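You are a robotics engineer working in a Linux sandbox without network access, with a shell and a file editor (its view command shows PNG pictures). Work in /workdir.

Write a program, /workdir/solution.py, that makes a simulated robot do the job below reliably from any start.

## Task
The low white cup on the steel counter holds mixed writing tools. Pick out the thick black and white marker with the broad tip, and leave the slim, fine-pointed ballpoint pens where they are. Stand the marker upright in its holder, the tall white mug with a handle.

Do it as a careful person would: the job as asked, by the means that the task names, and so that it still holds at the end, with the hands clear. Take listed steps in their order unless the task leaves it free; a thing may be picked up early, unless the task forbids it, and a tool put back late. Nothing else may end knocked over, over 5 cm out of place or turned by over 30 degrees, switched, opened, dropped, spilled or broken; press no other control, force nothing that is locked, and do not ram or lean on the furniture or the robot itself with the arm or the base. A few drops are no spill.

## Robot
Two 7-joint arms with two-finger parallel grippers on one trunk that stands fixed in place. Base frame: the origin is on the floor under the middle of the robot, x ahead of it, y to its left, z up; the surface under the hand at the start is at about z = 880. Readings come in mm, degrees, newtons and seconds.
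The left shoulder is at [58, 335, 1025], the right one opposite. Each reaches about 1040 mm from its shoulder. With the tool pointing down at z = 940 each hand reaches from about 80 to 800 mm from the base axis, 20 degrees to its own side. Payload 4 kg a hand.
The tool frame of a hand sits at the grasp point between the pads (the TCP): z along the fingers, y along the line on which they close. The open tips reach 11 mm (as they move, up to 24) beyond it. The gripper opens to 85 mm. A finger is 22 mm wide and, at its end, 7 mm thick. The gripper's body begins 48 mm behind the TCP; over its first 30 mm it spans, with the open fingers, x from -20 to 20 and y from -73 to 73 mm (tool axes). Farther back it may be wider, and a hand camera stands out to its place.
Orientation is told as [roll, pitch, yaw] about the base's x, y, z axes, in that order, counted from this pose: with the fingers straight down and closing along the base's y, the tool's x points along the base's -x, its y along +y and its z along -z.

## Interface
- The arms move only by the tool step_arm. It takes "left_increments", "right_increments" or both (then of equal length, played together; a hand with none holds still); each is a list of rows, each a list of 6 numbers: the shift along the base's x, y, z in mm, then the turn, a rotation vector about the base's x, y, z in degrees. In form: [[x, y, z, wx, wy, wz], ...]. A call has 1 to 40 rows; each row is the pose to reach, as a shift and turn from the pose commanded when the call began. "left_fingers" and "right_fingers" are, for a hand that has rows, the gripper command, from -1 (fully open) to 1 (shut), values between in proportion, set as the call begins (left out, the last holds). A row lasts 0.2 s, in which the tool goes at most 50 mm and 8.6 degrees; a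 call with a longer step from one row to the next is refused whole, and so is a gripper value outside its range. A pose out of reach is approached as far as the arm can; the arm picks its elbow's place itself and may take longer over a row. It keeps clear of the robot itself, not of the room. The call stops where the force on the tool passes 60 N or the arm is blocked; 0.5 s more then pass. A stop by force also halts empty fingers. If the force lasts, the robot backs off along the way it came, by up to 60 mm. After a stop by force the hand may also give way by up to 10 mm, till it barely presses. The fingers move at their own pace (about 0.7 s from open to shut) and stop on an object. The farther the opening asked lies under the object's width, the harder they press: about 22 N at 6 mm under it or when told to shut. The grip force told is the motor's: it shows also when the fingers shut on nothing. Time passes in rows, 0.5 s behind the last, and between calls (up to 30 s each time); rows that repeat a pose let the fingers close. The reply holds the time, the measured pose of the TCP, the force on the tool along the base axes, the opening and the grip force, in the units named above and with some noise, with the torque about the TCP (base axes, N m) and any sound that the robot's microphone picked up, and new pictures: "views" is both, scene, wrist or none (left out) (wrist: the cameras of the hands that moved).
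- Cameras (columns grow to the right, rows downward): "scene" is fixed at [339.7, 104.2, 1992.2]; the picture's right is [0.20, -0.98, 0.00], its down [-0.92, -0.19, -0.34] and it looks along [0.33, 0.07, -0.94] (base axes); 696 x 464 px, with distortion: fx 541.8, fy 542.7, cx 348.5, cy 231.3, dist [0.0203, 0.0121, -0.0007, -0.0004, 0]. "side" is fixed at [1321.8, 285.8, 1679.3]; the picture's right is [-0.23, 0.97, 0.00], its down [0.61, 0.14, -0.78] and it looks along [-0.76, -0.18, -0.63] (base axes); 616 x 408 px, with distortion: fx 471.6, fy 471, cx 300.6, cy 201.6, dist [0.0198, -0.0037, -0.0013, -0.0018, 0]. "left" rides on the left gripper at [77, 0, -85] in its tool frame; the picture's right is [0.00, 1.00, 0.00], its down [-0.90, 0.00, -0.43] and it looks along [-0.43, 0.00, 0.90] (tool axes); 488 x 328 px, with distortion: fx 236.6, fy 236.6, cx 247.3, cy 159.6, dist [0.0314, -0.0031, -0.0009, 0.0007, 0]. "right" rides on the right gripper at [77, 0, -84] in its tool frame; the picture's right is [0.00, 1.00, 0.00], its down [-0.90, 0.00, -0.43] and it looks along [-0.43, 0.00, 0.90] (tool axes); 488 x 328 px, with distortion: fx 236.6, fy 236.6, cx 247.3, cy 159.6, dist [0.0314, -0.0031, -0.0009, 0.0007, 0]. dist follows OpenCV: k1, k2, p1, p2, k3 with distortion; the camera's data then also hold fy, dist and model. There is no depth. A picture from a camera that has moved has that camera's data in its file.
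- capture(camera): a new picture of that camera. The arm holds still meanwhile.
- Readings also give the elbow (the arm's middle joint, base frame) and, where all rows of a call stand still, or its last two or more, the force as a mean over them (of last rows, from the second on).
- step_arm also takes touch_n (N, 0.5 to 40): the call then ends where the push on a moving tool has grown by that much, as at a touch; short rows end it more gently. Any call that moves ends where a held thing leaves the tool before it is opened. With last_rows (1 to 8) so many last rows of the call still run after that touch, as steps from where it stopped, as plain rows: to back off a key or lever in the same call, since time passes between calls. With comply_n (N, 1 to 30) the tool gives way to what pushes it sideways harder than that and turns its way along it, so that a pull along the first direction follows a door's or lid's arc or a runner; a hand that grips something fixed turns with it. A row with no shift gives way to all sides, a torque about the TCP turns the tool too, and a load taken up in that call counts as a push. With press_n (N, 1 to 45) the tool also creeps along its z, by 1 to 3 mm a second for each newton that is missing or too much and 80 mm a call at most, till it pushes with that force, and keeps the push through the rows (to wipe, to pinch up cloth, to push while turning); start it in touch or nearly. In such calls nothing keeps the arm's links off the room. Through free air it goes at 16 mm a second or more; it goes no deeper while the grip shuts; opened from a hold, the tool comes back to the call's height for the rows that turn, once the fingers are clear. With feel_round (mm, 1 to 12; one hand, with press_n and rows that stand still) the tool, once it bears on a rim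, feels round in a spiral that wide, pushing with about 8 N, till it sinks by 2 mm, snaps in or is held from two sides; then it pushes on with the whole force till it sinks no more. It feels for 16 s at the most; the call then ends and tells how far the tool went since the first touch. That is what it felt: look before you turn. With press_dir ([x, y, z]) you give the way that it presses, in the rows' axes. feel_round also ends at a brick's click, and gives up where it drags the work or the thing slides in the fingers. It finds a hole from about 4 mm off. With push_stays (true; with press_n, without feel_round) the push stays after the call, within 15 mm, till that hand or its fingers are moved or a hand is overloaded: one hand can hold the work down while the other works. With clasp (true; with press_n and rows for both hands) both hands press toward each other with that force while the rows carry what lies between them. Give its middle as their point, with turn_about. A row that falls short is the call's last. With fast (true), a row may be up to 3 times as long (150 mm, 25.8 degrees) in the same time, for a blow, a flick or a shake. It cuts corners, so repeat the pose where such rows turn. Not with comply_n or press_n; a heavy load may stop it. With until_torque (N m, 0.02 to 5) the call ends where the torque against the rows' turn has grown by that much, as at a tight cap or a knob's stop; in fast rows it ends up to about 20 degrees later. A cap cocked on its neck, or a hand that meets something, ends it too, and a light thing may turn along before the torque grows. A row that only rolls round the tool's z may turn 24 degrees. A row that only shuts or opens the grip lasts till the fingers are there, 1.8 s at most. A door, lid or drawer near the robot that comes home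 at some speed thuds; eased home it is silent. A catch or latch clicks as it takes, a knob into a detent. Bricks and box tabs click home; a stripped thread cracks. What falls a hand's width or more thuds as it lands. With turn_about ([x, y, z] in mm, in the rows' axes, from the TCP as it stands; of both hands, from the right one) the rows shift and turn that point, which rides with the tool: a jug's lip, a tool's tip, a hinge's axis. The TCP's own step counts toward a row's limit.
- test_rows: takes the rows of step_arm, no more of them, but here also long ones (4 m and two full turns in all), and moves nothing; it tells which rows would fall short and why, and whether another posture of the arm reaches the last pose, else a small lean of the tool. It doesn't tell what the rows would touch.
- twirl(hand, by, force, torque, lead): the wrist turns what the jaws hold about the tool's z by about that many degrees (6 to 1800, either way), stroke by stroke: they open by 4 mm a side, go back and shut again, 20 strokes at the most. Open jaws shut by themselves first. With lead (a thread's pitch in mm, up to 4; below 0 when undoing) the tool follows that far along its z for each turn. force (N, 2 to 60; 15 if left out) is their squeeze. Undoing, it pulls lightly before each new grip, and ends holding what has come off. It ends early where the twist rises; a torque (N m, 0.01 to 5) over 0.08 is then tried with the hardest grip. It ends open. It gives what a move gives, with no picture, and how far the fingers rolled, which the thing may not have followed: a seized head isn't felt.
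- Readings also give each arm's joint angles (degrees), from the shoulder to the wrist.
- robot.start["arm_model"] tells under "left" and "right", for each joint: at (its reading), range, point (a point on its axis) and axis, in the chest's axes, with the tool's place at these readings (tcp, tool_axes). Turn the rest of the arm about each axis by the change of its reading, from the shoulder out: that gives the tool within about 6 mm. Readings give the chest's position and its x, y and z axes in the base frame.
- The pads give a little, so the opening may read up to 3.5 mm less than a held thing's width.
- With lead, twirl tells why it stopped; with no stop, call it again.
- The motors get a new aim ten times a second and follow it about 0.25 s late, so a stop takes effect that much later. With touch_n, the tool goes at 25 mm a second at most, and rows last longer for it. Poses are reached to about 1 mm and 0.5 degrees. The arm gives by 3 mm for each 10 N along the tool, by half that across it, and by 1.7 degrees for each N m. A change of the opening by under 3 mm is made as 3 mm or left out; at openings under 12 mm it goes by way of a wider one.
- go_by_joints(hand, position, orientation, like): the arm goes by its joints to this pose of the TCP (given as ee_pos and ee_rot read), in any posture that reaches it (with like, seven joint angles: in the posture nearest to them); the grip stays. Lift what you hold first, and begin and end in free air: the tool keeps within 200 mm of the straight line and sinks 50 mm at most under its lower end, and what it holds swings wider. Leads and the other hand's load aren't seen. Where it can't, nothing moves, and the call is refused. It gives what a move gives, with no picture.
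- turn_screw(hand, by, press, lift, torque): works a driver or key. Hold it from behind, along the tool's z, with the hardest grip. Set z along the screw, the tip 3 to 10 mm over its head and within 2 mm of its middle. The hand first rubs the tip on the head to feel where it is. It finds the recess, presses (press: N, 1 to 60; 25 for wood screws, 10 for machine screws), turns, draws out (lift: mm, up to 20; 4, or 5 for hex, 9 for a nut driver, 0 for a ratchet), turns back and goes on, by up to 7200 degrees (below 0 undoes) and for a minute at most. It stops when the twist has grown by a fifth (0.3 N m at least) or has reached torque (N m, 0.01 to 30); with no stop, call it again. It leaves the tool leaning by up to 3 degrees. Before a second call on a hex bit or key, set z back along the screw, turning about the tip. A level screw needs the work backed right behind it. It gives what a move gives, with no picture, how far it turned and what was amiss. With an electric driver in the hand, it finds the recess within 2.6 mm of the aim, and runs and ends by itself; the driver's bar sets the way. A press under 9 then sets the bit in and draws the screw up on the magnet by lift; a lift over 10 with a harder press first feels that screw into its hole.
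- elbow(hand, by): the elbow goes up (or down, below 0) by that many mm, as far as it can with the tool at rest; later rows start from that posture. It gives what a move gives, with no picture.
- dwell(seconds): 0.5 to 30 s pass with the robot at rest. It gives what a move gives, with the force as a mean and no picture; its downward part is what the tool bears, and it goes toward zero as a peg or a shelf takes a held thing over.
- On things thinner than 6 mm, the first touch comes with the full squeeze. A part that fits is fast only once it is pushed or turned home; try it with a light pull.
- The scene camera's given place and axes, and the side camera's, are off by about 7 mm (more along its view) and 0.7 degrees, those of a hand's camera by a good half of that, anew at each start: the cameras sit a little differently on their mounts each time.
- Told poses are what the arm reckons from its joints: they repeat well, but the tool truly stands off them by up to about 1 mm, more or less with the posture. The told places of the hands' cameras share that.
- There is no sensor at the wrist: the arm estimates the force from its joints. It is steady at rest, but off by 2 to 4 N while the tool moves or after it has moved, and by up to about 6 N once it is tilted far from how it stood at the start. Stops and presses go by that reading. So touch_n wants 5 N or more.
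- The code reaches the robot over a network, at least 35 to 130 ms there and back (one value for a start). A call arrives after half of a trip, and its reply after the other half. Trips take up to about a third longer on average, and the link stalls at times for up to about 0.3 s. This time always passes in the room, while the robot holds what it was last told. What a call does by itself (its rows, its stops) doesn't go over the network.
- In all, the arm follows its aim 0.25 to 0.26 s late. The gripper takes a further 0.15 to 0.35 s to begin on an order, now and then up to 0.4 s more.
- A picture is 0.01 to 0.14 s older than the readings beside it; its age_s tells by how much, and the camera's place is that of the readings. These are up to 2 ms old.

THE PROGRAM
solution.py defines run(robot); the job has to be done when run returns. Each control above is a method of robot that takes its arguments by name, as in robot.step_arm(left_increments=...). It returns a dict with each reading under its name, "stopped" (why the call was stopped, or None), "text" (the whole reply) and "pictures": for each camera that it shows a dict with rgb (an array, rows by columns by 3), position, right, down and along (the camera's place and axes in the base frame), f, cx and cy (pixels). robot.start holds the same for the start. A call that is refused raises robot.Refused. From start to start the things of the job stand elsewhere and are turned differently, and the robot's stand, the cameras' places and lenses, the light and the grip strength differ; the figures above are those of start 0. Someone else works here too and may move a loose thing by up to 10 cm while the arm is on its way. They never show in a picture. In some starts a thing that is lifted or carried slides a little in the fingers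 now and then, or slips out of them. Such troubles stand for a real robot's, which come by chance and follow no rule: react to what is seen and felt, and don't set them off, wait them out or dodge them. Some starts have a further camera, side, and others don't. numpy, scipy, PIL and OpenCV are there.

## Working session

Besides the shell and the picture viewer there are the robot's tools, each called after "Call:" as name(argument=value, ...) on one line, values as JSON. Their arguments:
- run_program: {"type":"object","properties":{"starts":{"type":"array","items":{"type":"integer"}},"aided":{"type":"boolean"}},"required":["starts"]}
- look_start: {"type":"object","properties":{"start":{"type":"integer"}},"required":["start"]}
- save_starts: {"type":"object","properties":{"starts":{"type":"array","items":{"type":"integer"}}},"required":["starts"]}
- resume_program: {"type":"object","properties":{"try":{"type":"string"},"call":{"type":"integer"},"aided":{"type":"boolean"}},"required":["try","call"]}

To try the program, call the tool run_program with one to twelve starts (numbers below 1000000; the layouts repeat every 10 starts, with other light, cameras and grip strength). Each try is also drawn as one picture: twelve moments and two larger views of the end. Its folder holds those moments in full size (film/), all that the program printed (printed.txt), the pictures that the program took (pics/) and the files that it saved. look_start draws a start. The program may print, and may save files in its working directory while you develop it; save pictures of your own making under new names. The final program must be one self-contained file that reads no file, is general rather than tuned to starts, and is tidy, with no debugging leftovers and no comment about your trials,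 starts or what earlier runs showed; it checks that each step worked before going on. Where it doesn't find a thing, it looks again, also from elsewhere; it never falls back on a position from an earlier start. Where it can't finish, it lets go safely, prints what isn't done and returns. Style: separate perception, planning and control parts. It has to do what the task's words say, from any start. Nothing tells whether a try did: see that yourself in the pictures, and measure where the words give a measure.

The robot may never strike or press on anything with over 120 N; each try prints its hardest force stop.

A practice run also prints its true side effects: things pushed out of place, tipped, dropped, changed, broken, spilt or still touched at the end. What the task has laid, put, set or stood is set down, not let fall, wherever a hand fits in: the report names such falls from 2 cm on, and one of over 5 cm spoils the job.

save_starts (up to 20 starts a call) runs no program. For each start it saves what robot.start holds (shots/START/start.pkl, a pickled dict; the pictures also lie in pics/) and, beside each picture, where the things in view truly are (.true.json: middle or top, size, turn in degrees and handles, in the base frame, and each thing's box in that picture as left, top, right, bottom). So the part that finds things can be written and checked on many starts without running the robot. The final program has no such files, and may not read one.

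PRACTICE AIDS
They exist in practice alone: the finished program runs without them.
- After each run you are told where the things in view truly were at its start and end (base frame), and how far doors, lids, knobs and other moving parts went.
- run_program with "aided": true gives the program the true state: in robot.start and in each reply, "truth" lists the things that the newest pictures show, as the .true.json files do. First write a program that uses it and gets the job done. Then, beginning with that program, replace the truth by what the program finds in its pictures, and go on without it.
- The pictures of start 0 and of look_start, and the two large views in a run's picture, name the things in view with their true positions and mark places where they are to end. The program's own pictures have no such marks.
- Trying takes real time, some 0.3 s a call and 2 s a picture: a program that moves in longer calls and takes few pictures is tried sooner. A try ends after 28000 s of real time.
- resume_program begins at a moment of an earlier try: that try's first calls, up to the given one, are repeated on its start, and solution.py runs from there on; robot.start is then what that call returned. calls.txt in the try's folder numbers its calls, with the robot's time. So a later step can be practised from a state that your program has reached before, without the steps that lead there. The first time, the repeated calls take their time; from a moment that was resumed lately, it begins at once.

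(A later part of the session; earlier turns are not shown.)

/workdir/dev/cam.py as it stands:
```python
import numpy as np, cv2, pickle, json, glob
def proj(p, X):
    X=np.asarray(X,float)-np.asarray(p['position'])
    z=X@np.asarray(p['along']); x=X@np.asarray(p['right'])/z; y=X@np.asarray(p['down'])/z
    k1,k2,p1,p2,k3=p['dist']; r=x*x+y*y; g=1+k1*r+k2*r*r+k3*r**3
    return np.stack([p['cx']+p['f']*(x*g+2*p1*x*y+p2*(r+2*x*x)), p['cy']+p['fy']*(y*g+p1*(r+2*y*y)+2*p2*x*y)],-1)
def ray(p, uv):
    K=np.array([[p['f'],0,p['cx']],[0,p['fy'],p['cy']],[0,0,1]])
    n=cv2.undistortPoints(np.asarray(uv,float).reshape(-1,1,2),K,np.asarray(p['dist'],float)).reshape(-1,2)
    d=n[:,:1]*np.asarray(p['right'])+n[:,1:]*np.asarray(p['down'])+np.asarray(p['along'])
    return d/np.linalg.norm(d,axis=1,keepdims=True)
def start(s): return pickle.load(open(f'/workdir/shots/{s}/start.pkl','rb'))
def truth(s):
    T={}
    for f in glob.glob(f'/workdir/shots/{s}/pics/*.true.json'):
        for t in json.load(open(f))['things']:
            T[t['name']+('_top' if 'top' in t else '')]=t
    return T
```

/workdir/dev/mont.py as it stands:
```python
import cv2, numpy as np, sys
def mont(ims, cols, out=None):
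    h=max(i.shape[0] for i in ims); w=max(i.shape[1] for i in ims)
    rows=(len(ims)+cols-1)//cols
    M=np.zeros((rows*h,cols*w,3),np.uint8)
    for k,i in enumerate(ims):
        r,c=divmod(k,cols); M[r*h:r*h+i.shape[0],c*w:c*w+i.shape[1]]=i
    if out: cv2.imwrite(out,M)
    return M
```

View /workdir/dev/m_a.png

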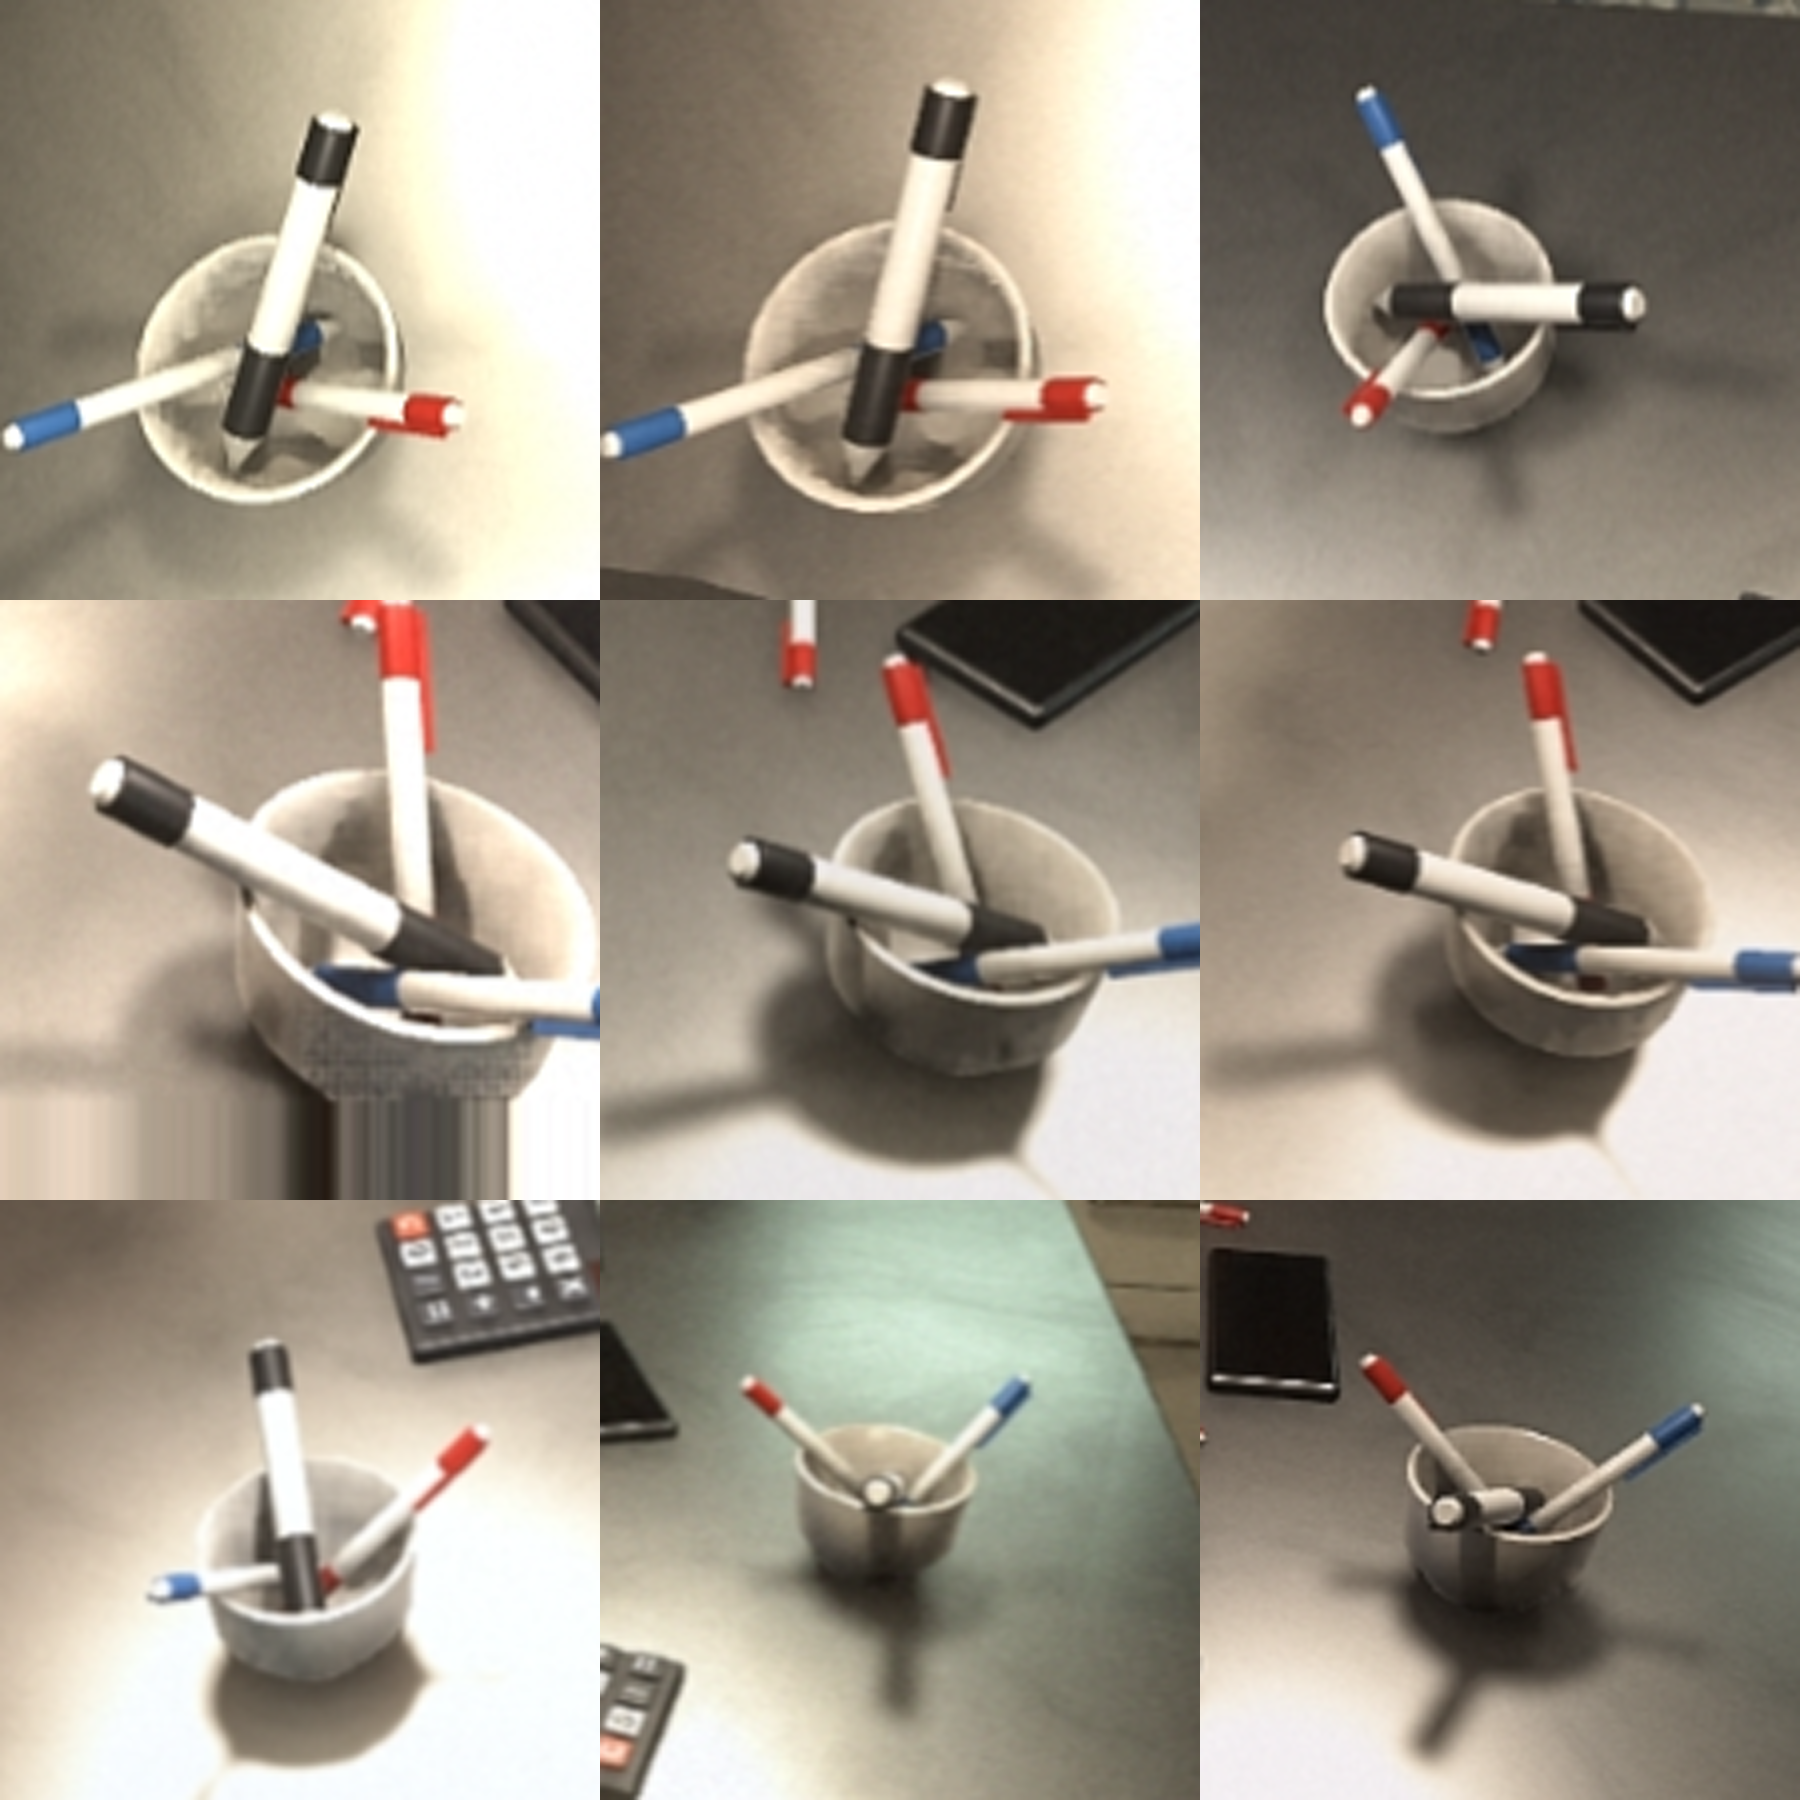

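```bash
cd /workdir; cat > dev/kin.py <<'E'
import numpy as np
from scipy.spatial.transform import Rotation as Rot
DOWN=np.diag([-1.,1.,-1.])
def unit(v): v=np.asarray(v,float); return v/np.linalg.norm(v,axis=-1,keepdims=True)
class Arm:
    def __init__(s,start,hand):
        m=start['arm_model'][hand]; C=np.array(start['chest axes']).T; c=np.array(start['chest position'])
        s.q0=np.radians(m['at']); s.lim=np.radians(m['range']); s.P=np.array(m['point'])@C.T+c; s.A=unit(np.array(m['axis'])@C.T)
        s.tcp=C@m['tcp']+c; s.R=C@np.array(m['tool_axes']).T
    def fk(s,q):
        R=np.eye(3); t=np.zeros(3); P=[];A=[]
        for p,a,d in zip(s.P,s.A,q-s.q0):
            P.append(R@p+t); A.append(R@a)
            r=Rot.from_rotvec(a*d).as_matrix(); t=t+R@(p-r@p); R=R@r
        return R@s.tcp+t,R@s.R,np.array(P),np.array(A)
E
python3 - <<'E'
import sys; sys.path.insert(0,'/workdir/dev')
from cam import *; from kin import *
s0=start(0)
for h in ('left','right'):
    a=Arm(s0,h)
    print(np.linalg.norm(np.diff(np.vstack([a.P,a.tcp]),axis=0),axis=1))
    for s in range(1,5):
        st=start(s); p,R,P,A=a.fk(np.radians(st[h+'_joint angles'])); print(h,p.round(1),st[h+'_ee_pos'],st[h+'_joint angles'],P[3].round(),st[h+'_elbow'])
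    print(a.fk(np.zeros(7)))
for s in range(20): print(s,[(k,v['rgb'].shape,v['f']) for k,v in start(s)['pictures'].items()])
E
```

```text
[128.51400702 210.45400989 210.45926043 208.62603319 105.86113755
 167.40014934 142.1       ]
left [ 427.   172.3 1133.2] [426.8, 171.6, 1133.4] [4.7, 13.2, -24.7, 76.7, 5.7, 91.2, 151.3] [ 154.  328. 1435.] [152.9, 328.0, 1435.2]
left [ 428.5  167.1 1138.7] [428.6, 166.9, 1138.5] [-1.4, 15.1, -34.8, 74.7, 8.6, 92.8, 147.9] [ 166.  339. 1432.] [165.9, 339.0, 1431.9]
left [ 430.9  160.1 1105. ] [430.9, 160.4, 1104.9] [2.1, 15.3, -30.3, 80.0, 7.6, 86.7, 148.1] [ 168.  332. 1432.] [167.9, 331.8, 1431.8]
left [ 355.2  124.5 1149.8] [354.8, 124.1, 1150.0] [16.3, 7.2, -21.5, 80.3, 2.6, 92.9, 142.7] [ 110.  321. 1443.] [110.0, 321.2, 1443.1]
(array([  60.08753737,  328.53329627, 2069.50773138]), array([[-1.00000001e+00, -4.64313595e-04,  3.13278507e-05],
       [ 4.64353050e-04, -1.00000001e+00, -1.73689633e-05],
       [ 3.12559231e-05, -1.74344249e-05,  1.00000004e+00]]), array([[  60.066     ,  329.988     ,  896.5       ],
       [  60.10573257,  335.39987791, 1024.9       ],
       [  60.03499838,  341.76348111, 1235.25776627],
       [  60.00929327,  335.31606085, 1445.61824357],
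       [  60.02853541,  328.93631637, 1654.14670737],
       [  60.0411592 ,  328.78037025, 1760.0077293 ],
       [  60.05469026,  328.56420895, 1927.40773854]]), array([[ 0.00000000e+00,  0.00000000e+00, -1.00000000e+00],
       [ 2.09108007e-04,  9.99999978e-01,  0.00000000e+00],
       [-3.85832338e-05, -3.36341548e-05,  9.99999999e-01],
       [ 2.89424119e-04,  9.99999956e-01,  7.08089554e-05],
       [ 7.25848991e-05, -7.35506774e-05,  9.99999995e-01],
       [ 2.95197328e-04,  9.99999952e-01,  9.74194161e-05],
       [ 3.13278494e-05, -1.73689626e-05,  9.99999999e-01]]))
[128.51105011 210.49810042 210.47607997 208.47530242 105.97665047
 167.5000597  142.00003521]
right [ 408.1 -210.8 1167.5] [408.2, -211.2, 1167.1] [-19.2, 12.2, -49.4, 74.8, 9.3, 97.1, 151.6] [ 137. -365. 1437.] [137.1, -364.9, 1437.0]
right [ 339.4 -163.2 1189.4] [339.5, -163.1, 1189.1] [31.3, 2.1, 0.8, 78.1, -0.1, 99.8, 149.3] [  76. -327. 1445.] [76.1, -326.0, 1444.9]
right [ 330.7 -180.3 1188.1] [330.7, -179.9, 1188.0] [28.9, -0.1, 0.2, 80.6, 0.0, 99.5, 151.2] [  62. -335. 1446.] [61.9, -335.2, 1446.0]
right [ 424.8 -175.5 1125.6] [425.2, -175.2, 1125.5] [-10.4, 16.0, -45.8, 78.1, 11.4, 90.6, 145.9] [ 168. -357. 1431.] [167.9, -357.0, 1431.2]
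(array([  60.09437366, -328.70322125, 2069.53290429]), array([[-1.00000018e+00, -2.93740647e-04, -8.90347123e-07],
       [ 2.93660673e-04, -1.00000012e+00, -8.35997356e-06],
       [-9.87908194e-07, -8.16024329e-06,  1.00000010e+00]]), array([[  59.934     , -330.012     ,  896.5       ],
       [  59.93360542, -335.35334824, 1024.9       ],
       [  59.96158069, -341.8011642 , 1235.29932311],
       [  60.01403013, -335.44010203, 1445.67925176],
       [  59.97325932, -329.04482086, 1654.05643485],
       [  60.01208178, -328.88234159, 1760.03295366],
       [  60.05132265, -328.67359986, 1927.5328787 ]]), array([[ 0.00000000e+00,  0.00000000e+00,  1.00000000e+00],
       [ 1.41267538e-04,  9.99999990e-01,  0.00000000e+00],
       [-3.44762992e-05, -3.22932970e-05, -9.99999999e-01],
       [ 1.81370156e-04,  9.99999983e-01,  2.96555263e-05],
       [ 2.89775148e-05,  2.13219757e-05, -9.99999999e-01],
       [ 2.44261731e-04,  9.99999970e-01, -4.29928816e-06],
       [ 8.90347034e-07,  8.35997272e-06, -1.00000000e+00]]))
0 [('scene', (464, 696, 3), 541.8), ('right', (328, 488, 3), 236.6), ('left', (328, 488, 3), 236.6), ('side', (408, 616, 3), 471.6)]
1 [('scene', (464, 696, 3), 532.8), ('right', (328, 488, 3), 236.6), ('left', (328, 488, 3), 236.6), ('side', (408, 616, 3), 449.0)]
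2 [('scene', (464, 696, 3), 575.7), ('right', (328, 488, 3), 236.6), ('left', (328, 488, 3), 236.6), ('side', (408, 616, 3), 509.3)]
3 [('scene', (464, 696, 3), 614.3), ('right', (328, 488, 3), 236.6), ('left', (328, 488, 3), 236.6), ('side', (408, 616, 3), 448.7)]
4 [('scene', (464, 696, 3), 614.3), ('right', (328, 488, 3), 236.6), ('left', (328, 488, 3), 236.6), ('side', (408, 616, 3), 518.7)]
5 [('scene', (464, 696, 3), 576.0), ('right', (328, 488, 3), 236.6), ('left', (328, 488, 3), 236.6), ('side', (408, 616, 3), 435.4)]
6 [('scene', (464, 696, 3), 614.3), ('right', (328, 488, 3), 236.6), ('left', (328, 488, 3), 236.6), ('side', (408, 616, 3), 493.2)]
7 [('scene', (464, 696, 3), 614.3), ('right', (328, 488, 3), 236.6), ('left', (328, 488, 3), 236.6), ('side', (408, 616, 3), 559.7)]
8 [('scene', (464, 696, 3), 614.3), ('right', (328, 488, 3), 236.6), ('left', (328, 488, 3), 236.6), ('side', (408, 616, 3), 559.7)]
9 [('scene', (464, 696, 3), 614.3), ('right', (328, 488, 3), 236.6), ('left', (328, 488, 3), 236.6), ('side', (408, 616, 3), 436.0)]
10 [('scene', (464, 696, 3), 614.3), ('right', (328, 488, 3), 236.6), ('left', (328, 488, 3), 236.6), ('side', (408, 616, 3), 559.7)]
11 [('scene', (464, 696, 3), 614.3), ('right', (328, 488, 3), 236.6), ('left', (328, 488, 3), 236.6), ('side', (408, 616, 3), 559.7)]
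12 [('scene', (464, 696, 3), 459.5), ('right', (328, 488, 3), 236.6), ('left', (328, 488, 3), 236.6), ('side', (408, 616, 3), 463.6)]
13 [('scene', (464, 696, 3), 536.2), ('right', (328, 488, 3), 236.6), ('left', (328, 488, 3), 236.6), ('side', (408, 616, 3), 488.4)]
14 [('scene', (464, 696, 3), 614.3), ('right', (328, 488, 3), 236.6), ('left', (328, 488, 3), 236.6), ('side', (408, 616, 3), 453.2)]
15 [('scene', (464, 696, 3), 614.3), ('right', (328, 488, 3), 236.6), ('left', (328, 488, 3), 236.6), ('side', (408, 616, 3), 451.7)]
16 [('scene', (464, 696, 3), 614.3), ('right', (328, 488, 3), 236.6), ('left', (328, 488, 3), 236.6), ('side', (408, 616, 3), 440.3)]
17 [('scene', (464, 696, 3), 614.3), ('right', (328, 488, 3), 236.6), ('left', (328, 488, 3), 236.6), ('side', (408, 616, 3), 489.1)]
18 [('scene', (464, 696, 3), 500.2), ('right', (328, 488, 3), 236.6), ('left', (328, 488, 3), 236.6), ('side', (408, 616, 3), 531.1)]
19 [('scene', (464, 696, 3), 614.3), ('right', (328, 488, 3), 236.6), ('left', (328, 488, 3), 236.6), ('side', (408, 616, 3), 443.2)]
```

```bash
cd /workdir; cat > solution.py <<'E'
import numpy as np, pickle
from scipy.spatial.transform import Rotation as Rot
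DOWN=np.diag([-1.,1.,-1.]); UP=np.array([0,0,1.])
def unit(v): v=np.asarray(v,float); return v/np.linalg.norm(v)
def frame(z,xh):
    z=unit(z); y=unit(np.cross(z,xh)); return np.stack([np.cross(y,z),y,z],1)
LOG=[]
class H:
    def __init__(s,robot,hand): s.r=robot; s.h=hand; s.last=robot.start
    def pose(s): return np.array(s.last[s.h+'_ee_pos']), Rot.from_euler('xyz',s.last[s.h+'_ee_rot'],degrees=True).as_matrix()@DOWN
    def move(s,p,R,v=35,w=8,tag='',views='wrist',via=None,**kw):
        p0,R0=s.pose(); d=p-p0; rv=Rot.from_matrix(R@R0.T).as_rotvec(degrees=True)
        n=int(max(1,np.ceil(np.linalg.norm(d)/v),np.ceil(np.linalg.norm(rv)/w)))
        rows=[list(np.r_[d,rv]*(k+1)/n) for k in range(n)]
        rows+=[rows[-1]]*1
        s.last=s.r.step_arm(**{s.h+'_increments':rows},views=views,**kw); s.last['tag']=tag; LOG.append(s.last)
        q,Q=s.pose()
        print(tag,s.last['clock'],'err',(q-p).round(1),round(Rot.from_matrix(Q@R.T).magnitude()*57.3,1),s.last['stopped'],s.last[s.h+'_joint angles'],s.last[s.h+'_wrist_force'],s.last[s.h+'_grip_width'],s.last[s.h+'_grip_force'])
        for t in s.last.get('truth',[]) if isinstance(s.last.get('truth',[]),list) else s.last['truth']['things']:
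            if t['name'] in('board marker','mug'): print('     ',t)
def run(robot):
    try: go(robot)
    finally: pickle.dump([robot.start]+LOG,open('log.pkl','wb'))
def go(robot):
    T=robot.start['truth']; T=T if isinstance(T,list) else T['things']
    mk=[t for t in T if t['name']=='board marker'][0]; mug=np.array([t for t in T if t['name']=='mug' and 'top' in t][0]['top'])
    h=H(robot,'right'); p,R=h.pose()
    print(robot.test_rows(right_increments=[[0,0,0,0,0,90],[0,0,0,0,0,180]]))
    print(robot.test_rows(right_increments=[[0,0,0,0,0,-90],[0,0,0,0,0,-180]]))
    yaw=np.radians(mk['yaw']); el=np.radians(33); a=np.array([np.cos(yaw)*np.cos(el),np.sin(yaw)*np.cos(el),np.sin(el)])
    c=np.array(mk['centre'])
    h.move(np.array([480,-200,1160.]),frame([0,0,-1],[0,1,0]) if False else Rot.from_euler('z',-90,degrees=True).as_matrix()@DOWN,tag='half',views='both')
    Rs=frame([1,0,-1.2],[1,0,0])
    h.move(np.array([650,-150,1180.]),Rs,tag='survey',views='both')
    h.move(np.r_[c[:2]-[60,30],1080],Rs,tag='look1',views='both')
    h.move(np.r_[c[:2]-[60,110],1060],frame([1,.7,-1.4],[1,.7,0]),tag='look2',views='both')
    side=unit(np.array([-1,0,.6])-a*(a@[-1,0,.6])); al=np.radians(40)
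    z=-(a*np.cos(al)+side*np.sin(al)); Rg=frame(z,a)
    g=c+a*(70-28)
    h.move(g-z*70,Rg,tag='pre',views='both')
    h.move(g,Rg,v=15,tag='at',views='both',right_fingers=0.0)
    h.move(g,Rg,tag='shut',views='both',right_fingers=1.0)
    h.move(g+a*30+UP*20,Rg,v=8,tag='lift1',views='both')
    h.move(g+a*60+UP*110,Rg,v=15,tag='lift2',views='both')
    f=unit([1,.15,0]); Rp=frame(f*np.sin(al)-UP*np.cos(al),UP)
    h.move(np.r_[mug[:2],1130],Rp,v=25,w=6,tag='over',views='both')
    h.move(np.r_[mug[:2]-f[:2]*5,1040],Rp,v=15,tag='in',views='both')
    h.move(np.r_[mug[:2]-f[:2]*5,992],Rp,v=3,tag='down',views='both',touch_n=5)
    p,_=h.pose()
    h.move(p,Rp,tag='open',views='both',right_fingers=0.3)
    h.move(p+UP*60-f*20,Rp,v=10,tag='up',views='both')
    h.move(p+UP*120-f*100,Rp,v=20,tag='away',views='both')
E
```

```text
(no output)
```

Call:
run_program(starts=[2], aided=true)

```text
start 2: the program ran to its end; ended at 37 s after 17 calls; force stops 0; side effects: none; picture: runs/002_start2/film.png
truly, at the start (base frame, mm): board marker middle [797.0, 134.0, 938.0], turned -103.0 degrees; mug top [704.0, -212.0, 886.0], turned -144.0 degrees; ballpoint pen middle [579.0, 239.0, 885.0], turned -32.0 degrees; calculator times key middle [611.0, 28.0, 899.0], slid to -0.0 (shut 0.0, open 2.0); calculator nine key middle [606.0, 4.0, 899.0], slid to -0.0 (shut 0.0, open 2.0); calculator minus key middle [634.0, 23.0, 899.0], slid to -0.0 (shut 0.0, open 2.0); calculator eight key middle [601.0, -19.0, 899.0], slid to -0.0 (shut 0.0, open 2.0); dish cloth middle [489.0, -300.0, 898.0], its own corners [[386.0, -255.0, 881.0], [458.0, -299.0, 881.0], [529.0, -291.0, 881.0], [501.0, -210.0, 881.0]], 27% lying open; calculator six key middle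 [629.0, -1.0, 899.0], slid to -0.0 (shut 0.0, open 2.0); calculator middle [615.0, -10.0, 890.0], turned 78.0 degrees; calculator seven key middle [596.0, -43.0, 899.0], slid to -0.0 (shut 0.0, open 2.0); calculator plus key middle [657.0, 18.0, 899.0], slid to -0.0 (shut 0.0, open 2.0); calculator five key middle [624.0, -24.0, 899.0], slid to -0.0 (shut 0.0, open 2.0); mobile phone middle [635.0, 340.0, 886.0], turned 18.0 degrees; calculator three key middle [652.0, -6.0, 899.0], slid to -0.0 (shut 0.0, open 2.0); calculator four key middle [619.0, -48.0, 899.0], slid to -0.0 (shut 0.0, open 2.0)
truly, at the end (base frame, mm): board marker middle [719.0, -209.0, 953.0], turned 6.0 degrees; mug top [704.0, -212.0, 886.0], turned -144.0 degrees; mug middle [689.0, -223.0, 936.0], turned -144.0 degrees; dish cloth middle [489.0, -300.0, 898.0], its own corners [[386.0, -255.0, 881.0], [458.0, -299.0, 881.0], [529.0, -291.0, 881.0], [501.0, -210.0, 881.0]], 27% lying open; calculator one key middle [642.0, -53.0, 899.0], slid to -0.0 (shut 0.0, open 2.0); calculator four key middle [619.0, -48.0, 899.0], slid to -0.0 (shut 0.0, open 2.0); calculator clear key middle [665.0, -58.0, 899.0], slid to -0.0 (shut 0.0, open 2.0); calculator seven key middle [596.0, -43.0, 899.0], slid to -0.0 (shut 0.0, open 2.0); calculator two key middle [647.0, -29.0, 899.0], slid to -0.0 (shut 0.0, open 2.0); calculator five key middle [624.0, -24.0, 899.0], slid to -0.0 (shut 0.0, open 2.0); calculator zero key middle [670.0, -34.0, 899.0], slid to -0.0 (shut 0.0, open 2.0); calculator eight key middle [601.0, -19.0, 899.0], slid to -0.0 (shut 0.0, open 2.0); ballpoint pen middle [579.0, 239.0, 885.0], turned -32.0 degrees; calculator three key middle [652.0, -6.0, 899.0], slid to -0.0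 (shut 0.0, open 2.0); calculator six key middle [629.0, -1.0, 899.0], slid to -0.0 (shut 0.0, open 2.0); calculator divide key middle [675.0, -11.0, 899.0], slid to -0.0 (shut 0.0, open 2.0)
truly, parts that move: calculator times key slides from 0 (shut) to 2 (open) mm: -0 at the start, -0 to -0 on the way, -0 at the end; calculator nine key slides from 0 (shut) to 2 (open) mm: -0 at the start, -0 to -0 on the way, -0 at the end; calculator minus key slides from 0 (shut) to 2 (open) mm: -0 at the start, -0 to -0 on the way, -0 at the end; calculator eight key slides from 0 (shut) to 2 (open) mm: -0 at the start, -0 to -0 on the way, -0 at the end; calculator six key slides from 0 (shut) to 2 (open) mm: -0 at the start, -0 to -0 on the way, -0 at the end; calculator seven key slides from 0 (shut) to 2 (open) mm: -0 at the start, -0 to -0 on the way, -0 at the end; calculator plus key slides from 0 (shut) to 2 (open) mm: -0 at the start, -0 to -0 on the way, -0 at the end; calculator five key slides from 0 (shut) to 2 (open) mm: -0 at the start, -0 to -0 on the way, -0 at the end
': [704.0, -212.0, 886.0], 'size': [51.0, 51.0], 'yaw': -144.0}
      {'name': 'mug', 'centre': [689.0, -223.0, 936.0], 'size': [121.0, 82.0, 112.0], 'yaw': -144.0, 'tilt': 0, 'foot_top_z': [880.0, 992.0], 'handles': [[646.0, -254.0, 944.0]]}
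down 31.6 err [0.6 0.3 6.1] 0.4 stopped in row 17 (right hand): the force on the tool changed by as much as was asked; the commanded pose now lies on the row's line, as far along as the tool got [17.7, 26.1, 9.7, 96.6, -10.6, 17.6, 7.1] [-2.7, 1.2, 1.4] 18.8 35.0
      {'name': 'board marker', 'centre': [702.0, -210.0, 956.0], 'size': [140.0, 18.0, 16.0], 'yaw': 15.0, 'tilt': 87, 'foot_top_z': [885.0, 1027.0]}
      {'name': 'mug', 'top': [704.0, -212.0, 886.0], 'size': [51.0, 51.0], 'yaw': -144.0}
      {'name': 'mug', 'centre': [689.0, -223.0, 936.0], 'size': [121.0, 82.0, 112.0], 'yaw': -144.0, 'tilt': 0, 'foot_top_z': [880.0, 992.0], 'handles': [[646.0, -254.0, 944.0]]}
open 33.1 err [0.  0.1 0. ] 0.3 None [17.7, 26.1, 9.7, 96.6, -10.6, 17.7, 7.1] [-2.5, 1.3, 0.9] 30.4 0.0
      {'name': 'board marker', 'centre': [719.0, -209.0, 953.0], 'size': [140.0, 18.0, 16.0], 'yaw': 6.0, 'tilt': 75, 'foot_top_z': [883.0, 1023.0]}
      {'name': 'mug', 'top': [704.0, -212.0, 886.0], 'size': [51.0, 51.0], 'yaw': -144.0}
      {'name': 'mug', 'centre': [689.0, -223.0, 936.0], 'size': [121.0, 82.0, 112.0], 'yaw': -144.0, 'tilt': 0, 'foot_top_z': [880.0, 992.0], 'handles': [[646.0, -254.0, 944.0]]}
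up 35.3 err [-0.   0.1 -0.2] 0.4 None [21.0, 20.0, 13.3, 93.9, -7.6, 26.9, 3.7] [-2.2, 0.0, -0.4] 30.4 0.0
      {'name': 'board marker', 'centre': [719.0, -209.0, 953.0], 'size': [140.0, 18.0, 16.0], 'yaw': 6.0, 'tilt': 75, 'foot_top_z': [883.0, 1023.0]}
      {'name': 'mug', 'top': [704.0, -212.0, 886.0], 'size': [51.0, 51.0], 'yaw': -144.0}
      {'name': 'mug', 'centre': [689.0, -223.0, 936.0], 'size': [121.0, 82.0, 112.0], 'yaw': -144.0, 'tilt': 0, 'foot_top_z': [880.0, 992.0], 'handles': [[646.0, -254.0, 944.0]]}
away 37.3 err [ 0.4 -0.7  0.4] 0.3 None [25.0, 6.6, 15.4, 99.7, -1.4, 34.0, -0.8] [-1.8, 1.8, 0.0] 30.4 0.1
      {'name': 'board marker', 'centre': [719.0, -209.0, 953.0], 'size': [140.0, 18.0, 16.0], 'yaw': 6.0, 'tilt': 75, 'foot_top_z': [883.0, 1023.0]}
      {'name': 'mug', 'top': [704.0, -212.0, 886.0], 'size': [51.0, 51.0], 'yaw': -144.0}
      {'name': 'mug', 'centre': [689.0, -223.0, 936.0], 'size': [121.0, 82.0, 112.0], 'yaw': -144.0, 'tilt': 0, 'foot_top_z': [880.0, 992.0], 'handles': [[646.0, -254.0, 944.0]]}
```

```bash
cd /workdir; ls runs/002_start2 runs/002_start2/*/ | head -120; grep -v "'mug'" runs/002_start2/printed.txt | cut -c1-400; cat runs/002_start2/calls.txt | cut -c1-200
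```

```text
runs/002_start2:
calls.txt
film
film.png
log.pkl
pics
printed.txt
solution.py

runs/002_start2/film/:
00_0s.png
01_3s.png
02_9s.png
03_11s.png
04_16s.png
05_18s.png
06_22s.png
07_25s.png
08_32s.png
09_33s.png
10_37s.png
11_37s.png

runs/002_start2/pics/:
000_left.json
000_left.png
000_right.json
000_right.png
000_scene.json
000_scene.png
000_side.json
000_side.png
003_right.json
003_right.png
003_scene.json
003_scene.png
004_right.json
004_right.png
004_scene.json
004_scene.png
005_right.json
005_right.png
005_scene.json
005_scene.png
006_right.json
006_right.png
006_scene.json
006_scene.png
007_right.json
007_right.png
007_scene.json
007_scene.png
008_right.json
008_right.png
008_scene.json
008_scene.png
009_right.json
009_right.png
009_scene.json
009_scene.png
010_right.json
010_right.png
010_scene.json
010_scene.png
011_right.json
011_right.png
011_scene.json
011_scene.png
012_right.json
012_right.png
012_scene.json
012_scene.png
013_right.json
013_right.png
013_scene.json
013_scene.png
014_right.json
014_right.png
014_scene.json
014_scene.png
015_right.json
015_right.png
015_scene.json
015_scene.png
016_right.json
016_right.png
016_scene.json
016_scene.png
017_right.json
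017_right.png
017_scene.json
017_scene.png
half 3.4 err [ 0.2  0.3 -0.5] 0.2 None [25.9, 17.8, 13.6, 64.5, -4.0, 98.2, 76.6] [-0.6, 1.4, 1.3] 85.2 0.1
      {'name': 'board marker', 'centre': [797.0, 134.0, 938.0], 'size': [140.0, 18.0, 16.0], 'yaw': -103.0, 'tilt': 42, 'foot_top_z': [897.0, 980.0]}
survey 6.8 err [-0.4  0.1  0.6] 0.5 None [47.6, 16.9, 32.7, 77.2, 4.3, 50.2, -21.1] [-1.5, 0.7, 0.3] 85.2 0.0
      {'name': 'board marker', 'centre': [797.0, 134.0, 938.0], 'size': [140.0, 18.0, 16.0], 'yaw': -103.0, 'tilt': 42, 'foot_top_z': [897.0, 980.0]}
look1 9.4 err [ 0.5 -0.3 -0.7] 0.3 None [49.1, 53.4, 29.2, 31.0, -0.1, 66.1, -37.5] [-2.6, 1.2, 0.4] 85.2 0.1
      {'name': 'board marker', 'centre': [797.0, 134.0, 938.0], 'size': [140.0, 18.0, 16.0], 'yaw': -103.0, 'tilt': 42, 'foot_top_z': [897.0, 980.0]}
look2 11.3 err [-0.1 -0.3  0.7] 0.3 None [21.7, 37.5, -6.2, 64.9, -4.2, 37.1, 12.0] [-1.7, 0.9, 0.1] 85.2 0.1
      {'name': 'board marker', 'centre': [797.0, 134.0, 938.0], 'size': [140.0, 18.0, 16.0], 'yaw': -103.0, 'tilt': 42, 'foot_top_z': [897.0, 980.0]}
pre 14.3 err [-0.1 -0.2 -0.2] 0.2 None [41.2, 40.7, 16.5, 79.4, -35.5, 10.3, -55.4] [-3.5, 1.5, 0.5] 85.2 0.0
      {'name': 'board marker', 'centre': [797.0, 134.0, 938.0], 'size': [140.0, 18.0, 16.0], 'yaw': -103.0, 'tilt': 42, 'foot_top_z': [897.0, 980.0]}
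at 16.1 err [ 0.1  0.2 -0.3] 0.2 None [39.9, 50.6, 17.5, 67.6, -36.3, 12.8, -57.0] [-2.1, 1.2, -0.5] 42.4 0.1
      {'name': 'board marker', 'centre': [797.0, 134.0, 938.0], 'size': [140.0, 18.0, 16.0], 'yaw': -103.0, 'tilt': 42, 'foot_top_z': [897.0, 980.0]}
shut 17.6 err [0.  0.  0.7] 0.2 None [39.9, 50.6, 17.6, 67.6, -36.3, 12.9, -57.1] [-3.2, 0.6, 0.9] 18.8 34.9
      {'name': 'board marker', 'centre': [798.0, 134.0, 938.0], 'size': [140.0, 18.0, 16.0], 'yaw': -98.0, 'tilt': 40, 'foot_top_z': [891.0, 984.0]}
lift1 19.6 err [-0.3  0.1 -0.3] 0.4 None [38.0, 45.8, 16.5, 70.3, -35.8, 14.6, -55.3] [-2.1, 1.0, 0.4] 18.8 34.9
      {'name': 'board marker', 'centre': [792.0, 110.0, 973.0], 'size': [140.0, 18.0, 16.0], 'yaw': -98.0, 'tilt': 40, 'foot_top_z': [927.0, 1019.0]}
lift2 22.1 err [-0.2 -0.1 -0.1] 0.2 None [39.9, 39.0, 24.4, 64.0, -31.6, 29.2, -60.8] [-1.2, 0.7, -0.9] 18.8 34.5
      {'name': 'board marker', 'centre': [787.0, 85.0, 1079.0], 'size': [140.0, 18.0, 16.0], 'yaw': -98.0, 'tilt': 40, 'foot_top_z': [1033.0, 1126.0]}
over 25.3 err [0.  0.2 0.4] 0.3 None [21.3, 20.4, 15.1, 79.5, -7.3, 40.9, 3.0] [-1.8, 1.1, 0.5] 18.8 34.5
      {'name': 'board marker', 'centre': [706.0, -210.0, 1088.0], 'size': [140.0, 18.0, 16.0], 'yaw': 14.0, 'tilt': 87, 'foot_top_z': [1017.0, 1159.0]}
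in 27.5 err [-0.3  0.  -0.3] 0.4 None [20.0, 23.3, 12.6, 92.7, -9.1, 24.5, 4.9] [-1.8, 1.4, 1.6] 18.8 34.3
      {'name': 'board marker', 'centre': [701.0, -210.0, 998.0], 'size': [140.0, 18.0, 16.0], 'yaw': 15.0, 'tilt': 87, 'foot_top_z': [927.0, 1068.0]}
down 31.6 err [0.6 0.3 6.1] 0.4 stopped in row 17 (right hand): the force on the tool changed by as much as was asked; the commanded pose now lies on the row's line, as far along as the tool got [17.7, 26.1, 9.7, 96.6, -10.6, 17.6, 7.1] [-2.7, 1.2, 1.4] 18.8 35.0
      {'name': 'board marker', 'centre': [702.0, -210.0, 956.0], 'size': [140.0, 18.0, 16.0], 'yaw': 15.0, 'tilt': 87, 'foot_top_z': [885.0, 1027.0]}
open 33.1 err [0.  0.1 0. ] 0.3 None [17.7, 26.1, 9.7, 96.6, -10.6, 17.7, 7.1] [-2.5, 1.3, 0.9] 30.4 0.0
      {'name': 'board marker', 'centre': [719.0, -209.0, 953.0], 'size': [140.0, 18.0, 16.0], 'yaw': 6.0, 'tilt': 75, 'foot_top_z': [883.0, 1023.0]}
up 35.3 err [-0.   0.1 -0.2] 0.4 None [21.0, 20.0, 13.3, 93.9, -7.6, 26.9, 3.7] [-2.2, 0.0, -0.4] 30.4 0.0
      {'name': 'board marker', 'centre': [719.0, -209.0, 953.0], 'size': [140.0, 18.0, 16.0], 'yaw': 6.0, 'tilt': 75, 'foot_top_z': [883.0, 1023.0]}
away 37.3 err [ 0.4 -0.7  0.4] 0.3 None [25.0, 6.6, 15.4, 99.7, -1.4, 34.0, -0.8] [-1.8, 1.8, 0.0] 30.4 0.1
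      {'name': 'board marker', 'centre': [719.0, -209.0, 953.0], 'size': [140.0, 18.0, 16.0], 'yaw': 6.0, 'tilt': 75, 'foot_top_z': [883.0, 1023.0]}
1 0.1 s test_rows
2 0.2 s test_rows
3 3.4 s step_arm
4 6.8 s step_arm
5 9.4 s step_arm
6 11.3 s step_arm
7 14.3 s step_arm
8 16.1 s step_arm
9 17.6 s step_arm
10 19.6 s step_arm
11 22.1 s step_arm
12 25.3 s step_arm
13 27.5 s step_arm
14 31.6 s step_arm
15 33.1 s step_arm
16 35.3 s step_arm
17 37.3 s step_arm
```

View /workdir/runs/002_start2/film.png

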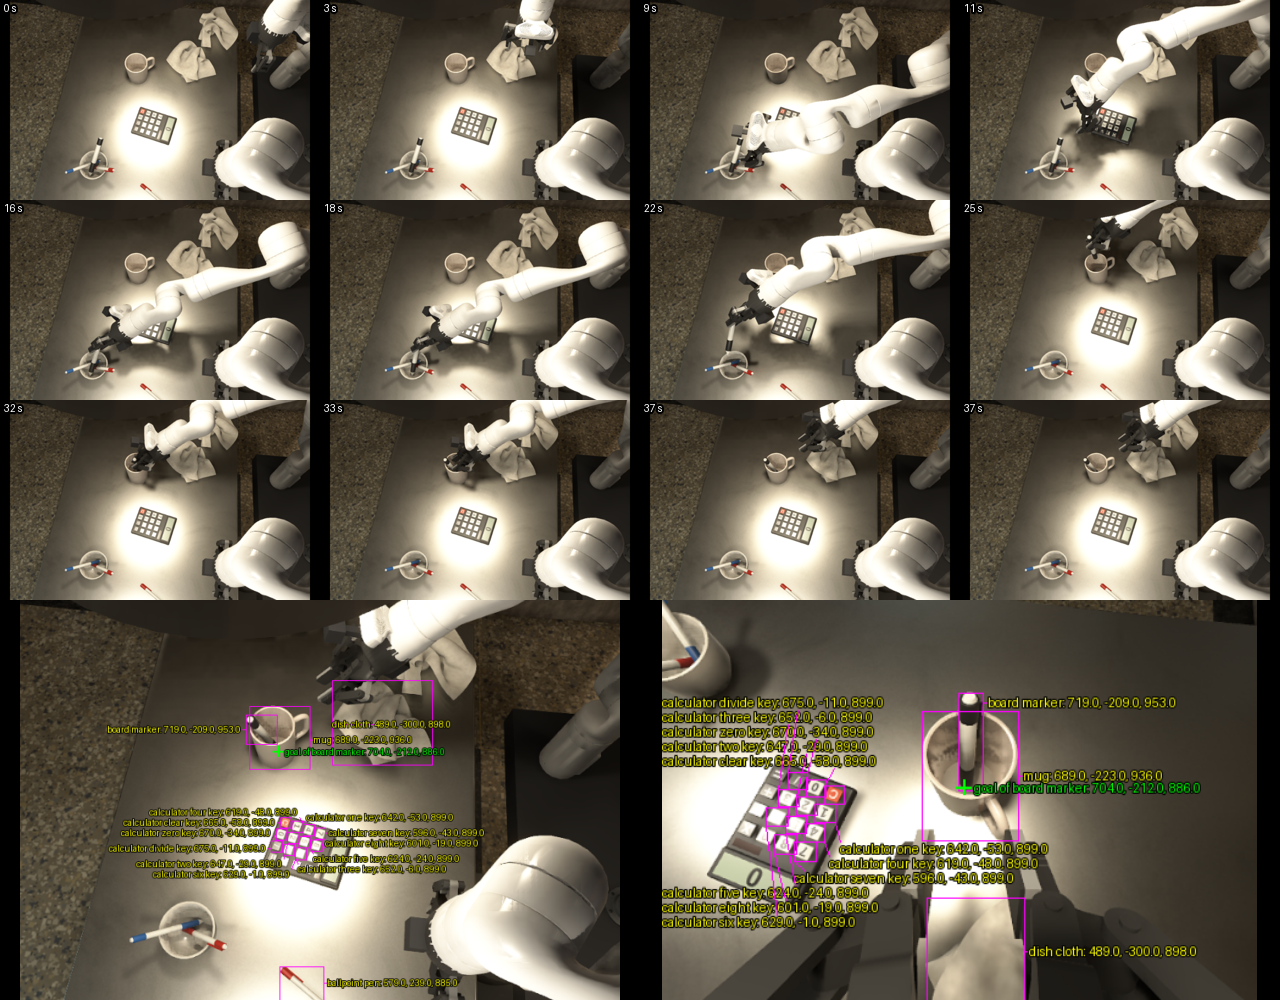

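```bash
cd /workdir; python3 -c "
import sys; sys.path.insert(0,'dev')
from mont import *
ims=[]
for s in range(3,18):
    i=cv2.imread(f'runs/002_start2/pics/{s:03d}_right.png'); cv2.putText(i,str(s),(5,25),0,0.8,(0,255,0),2); ims.append(i)
mont(ims,4,f'dev/m_a.png')
"
```

```text
(no output)
```

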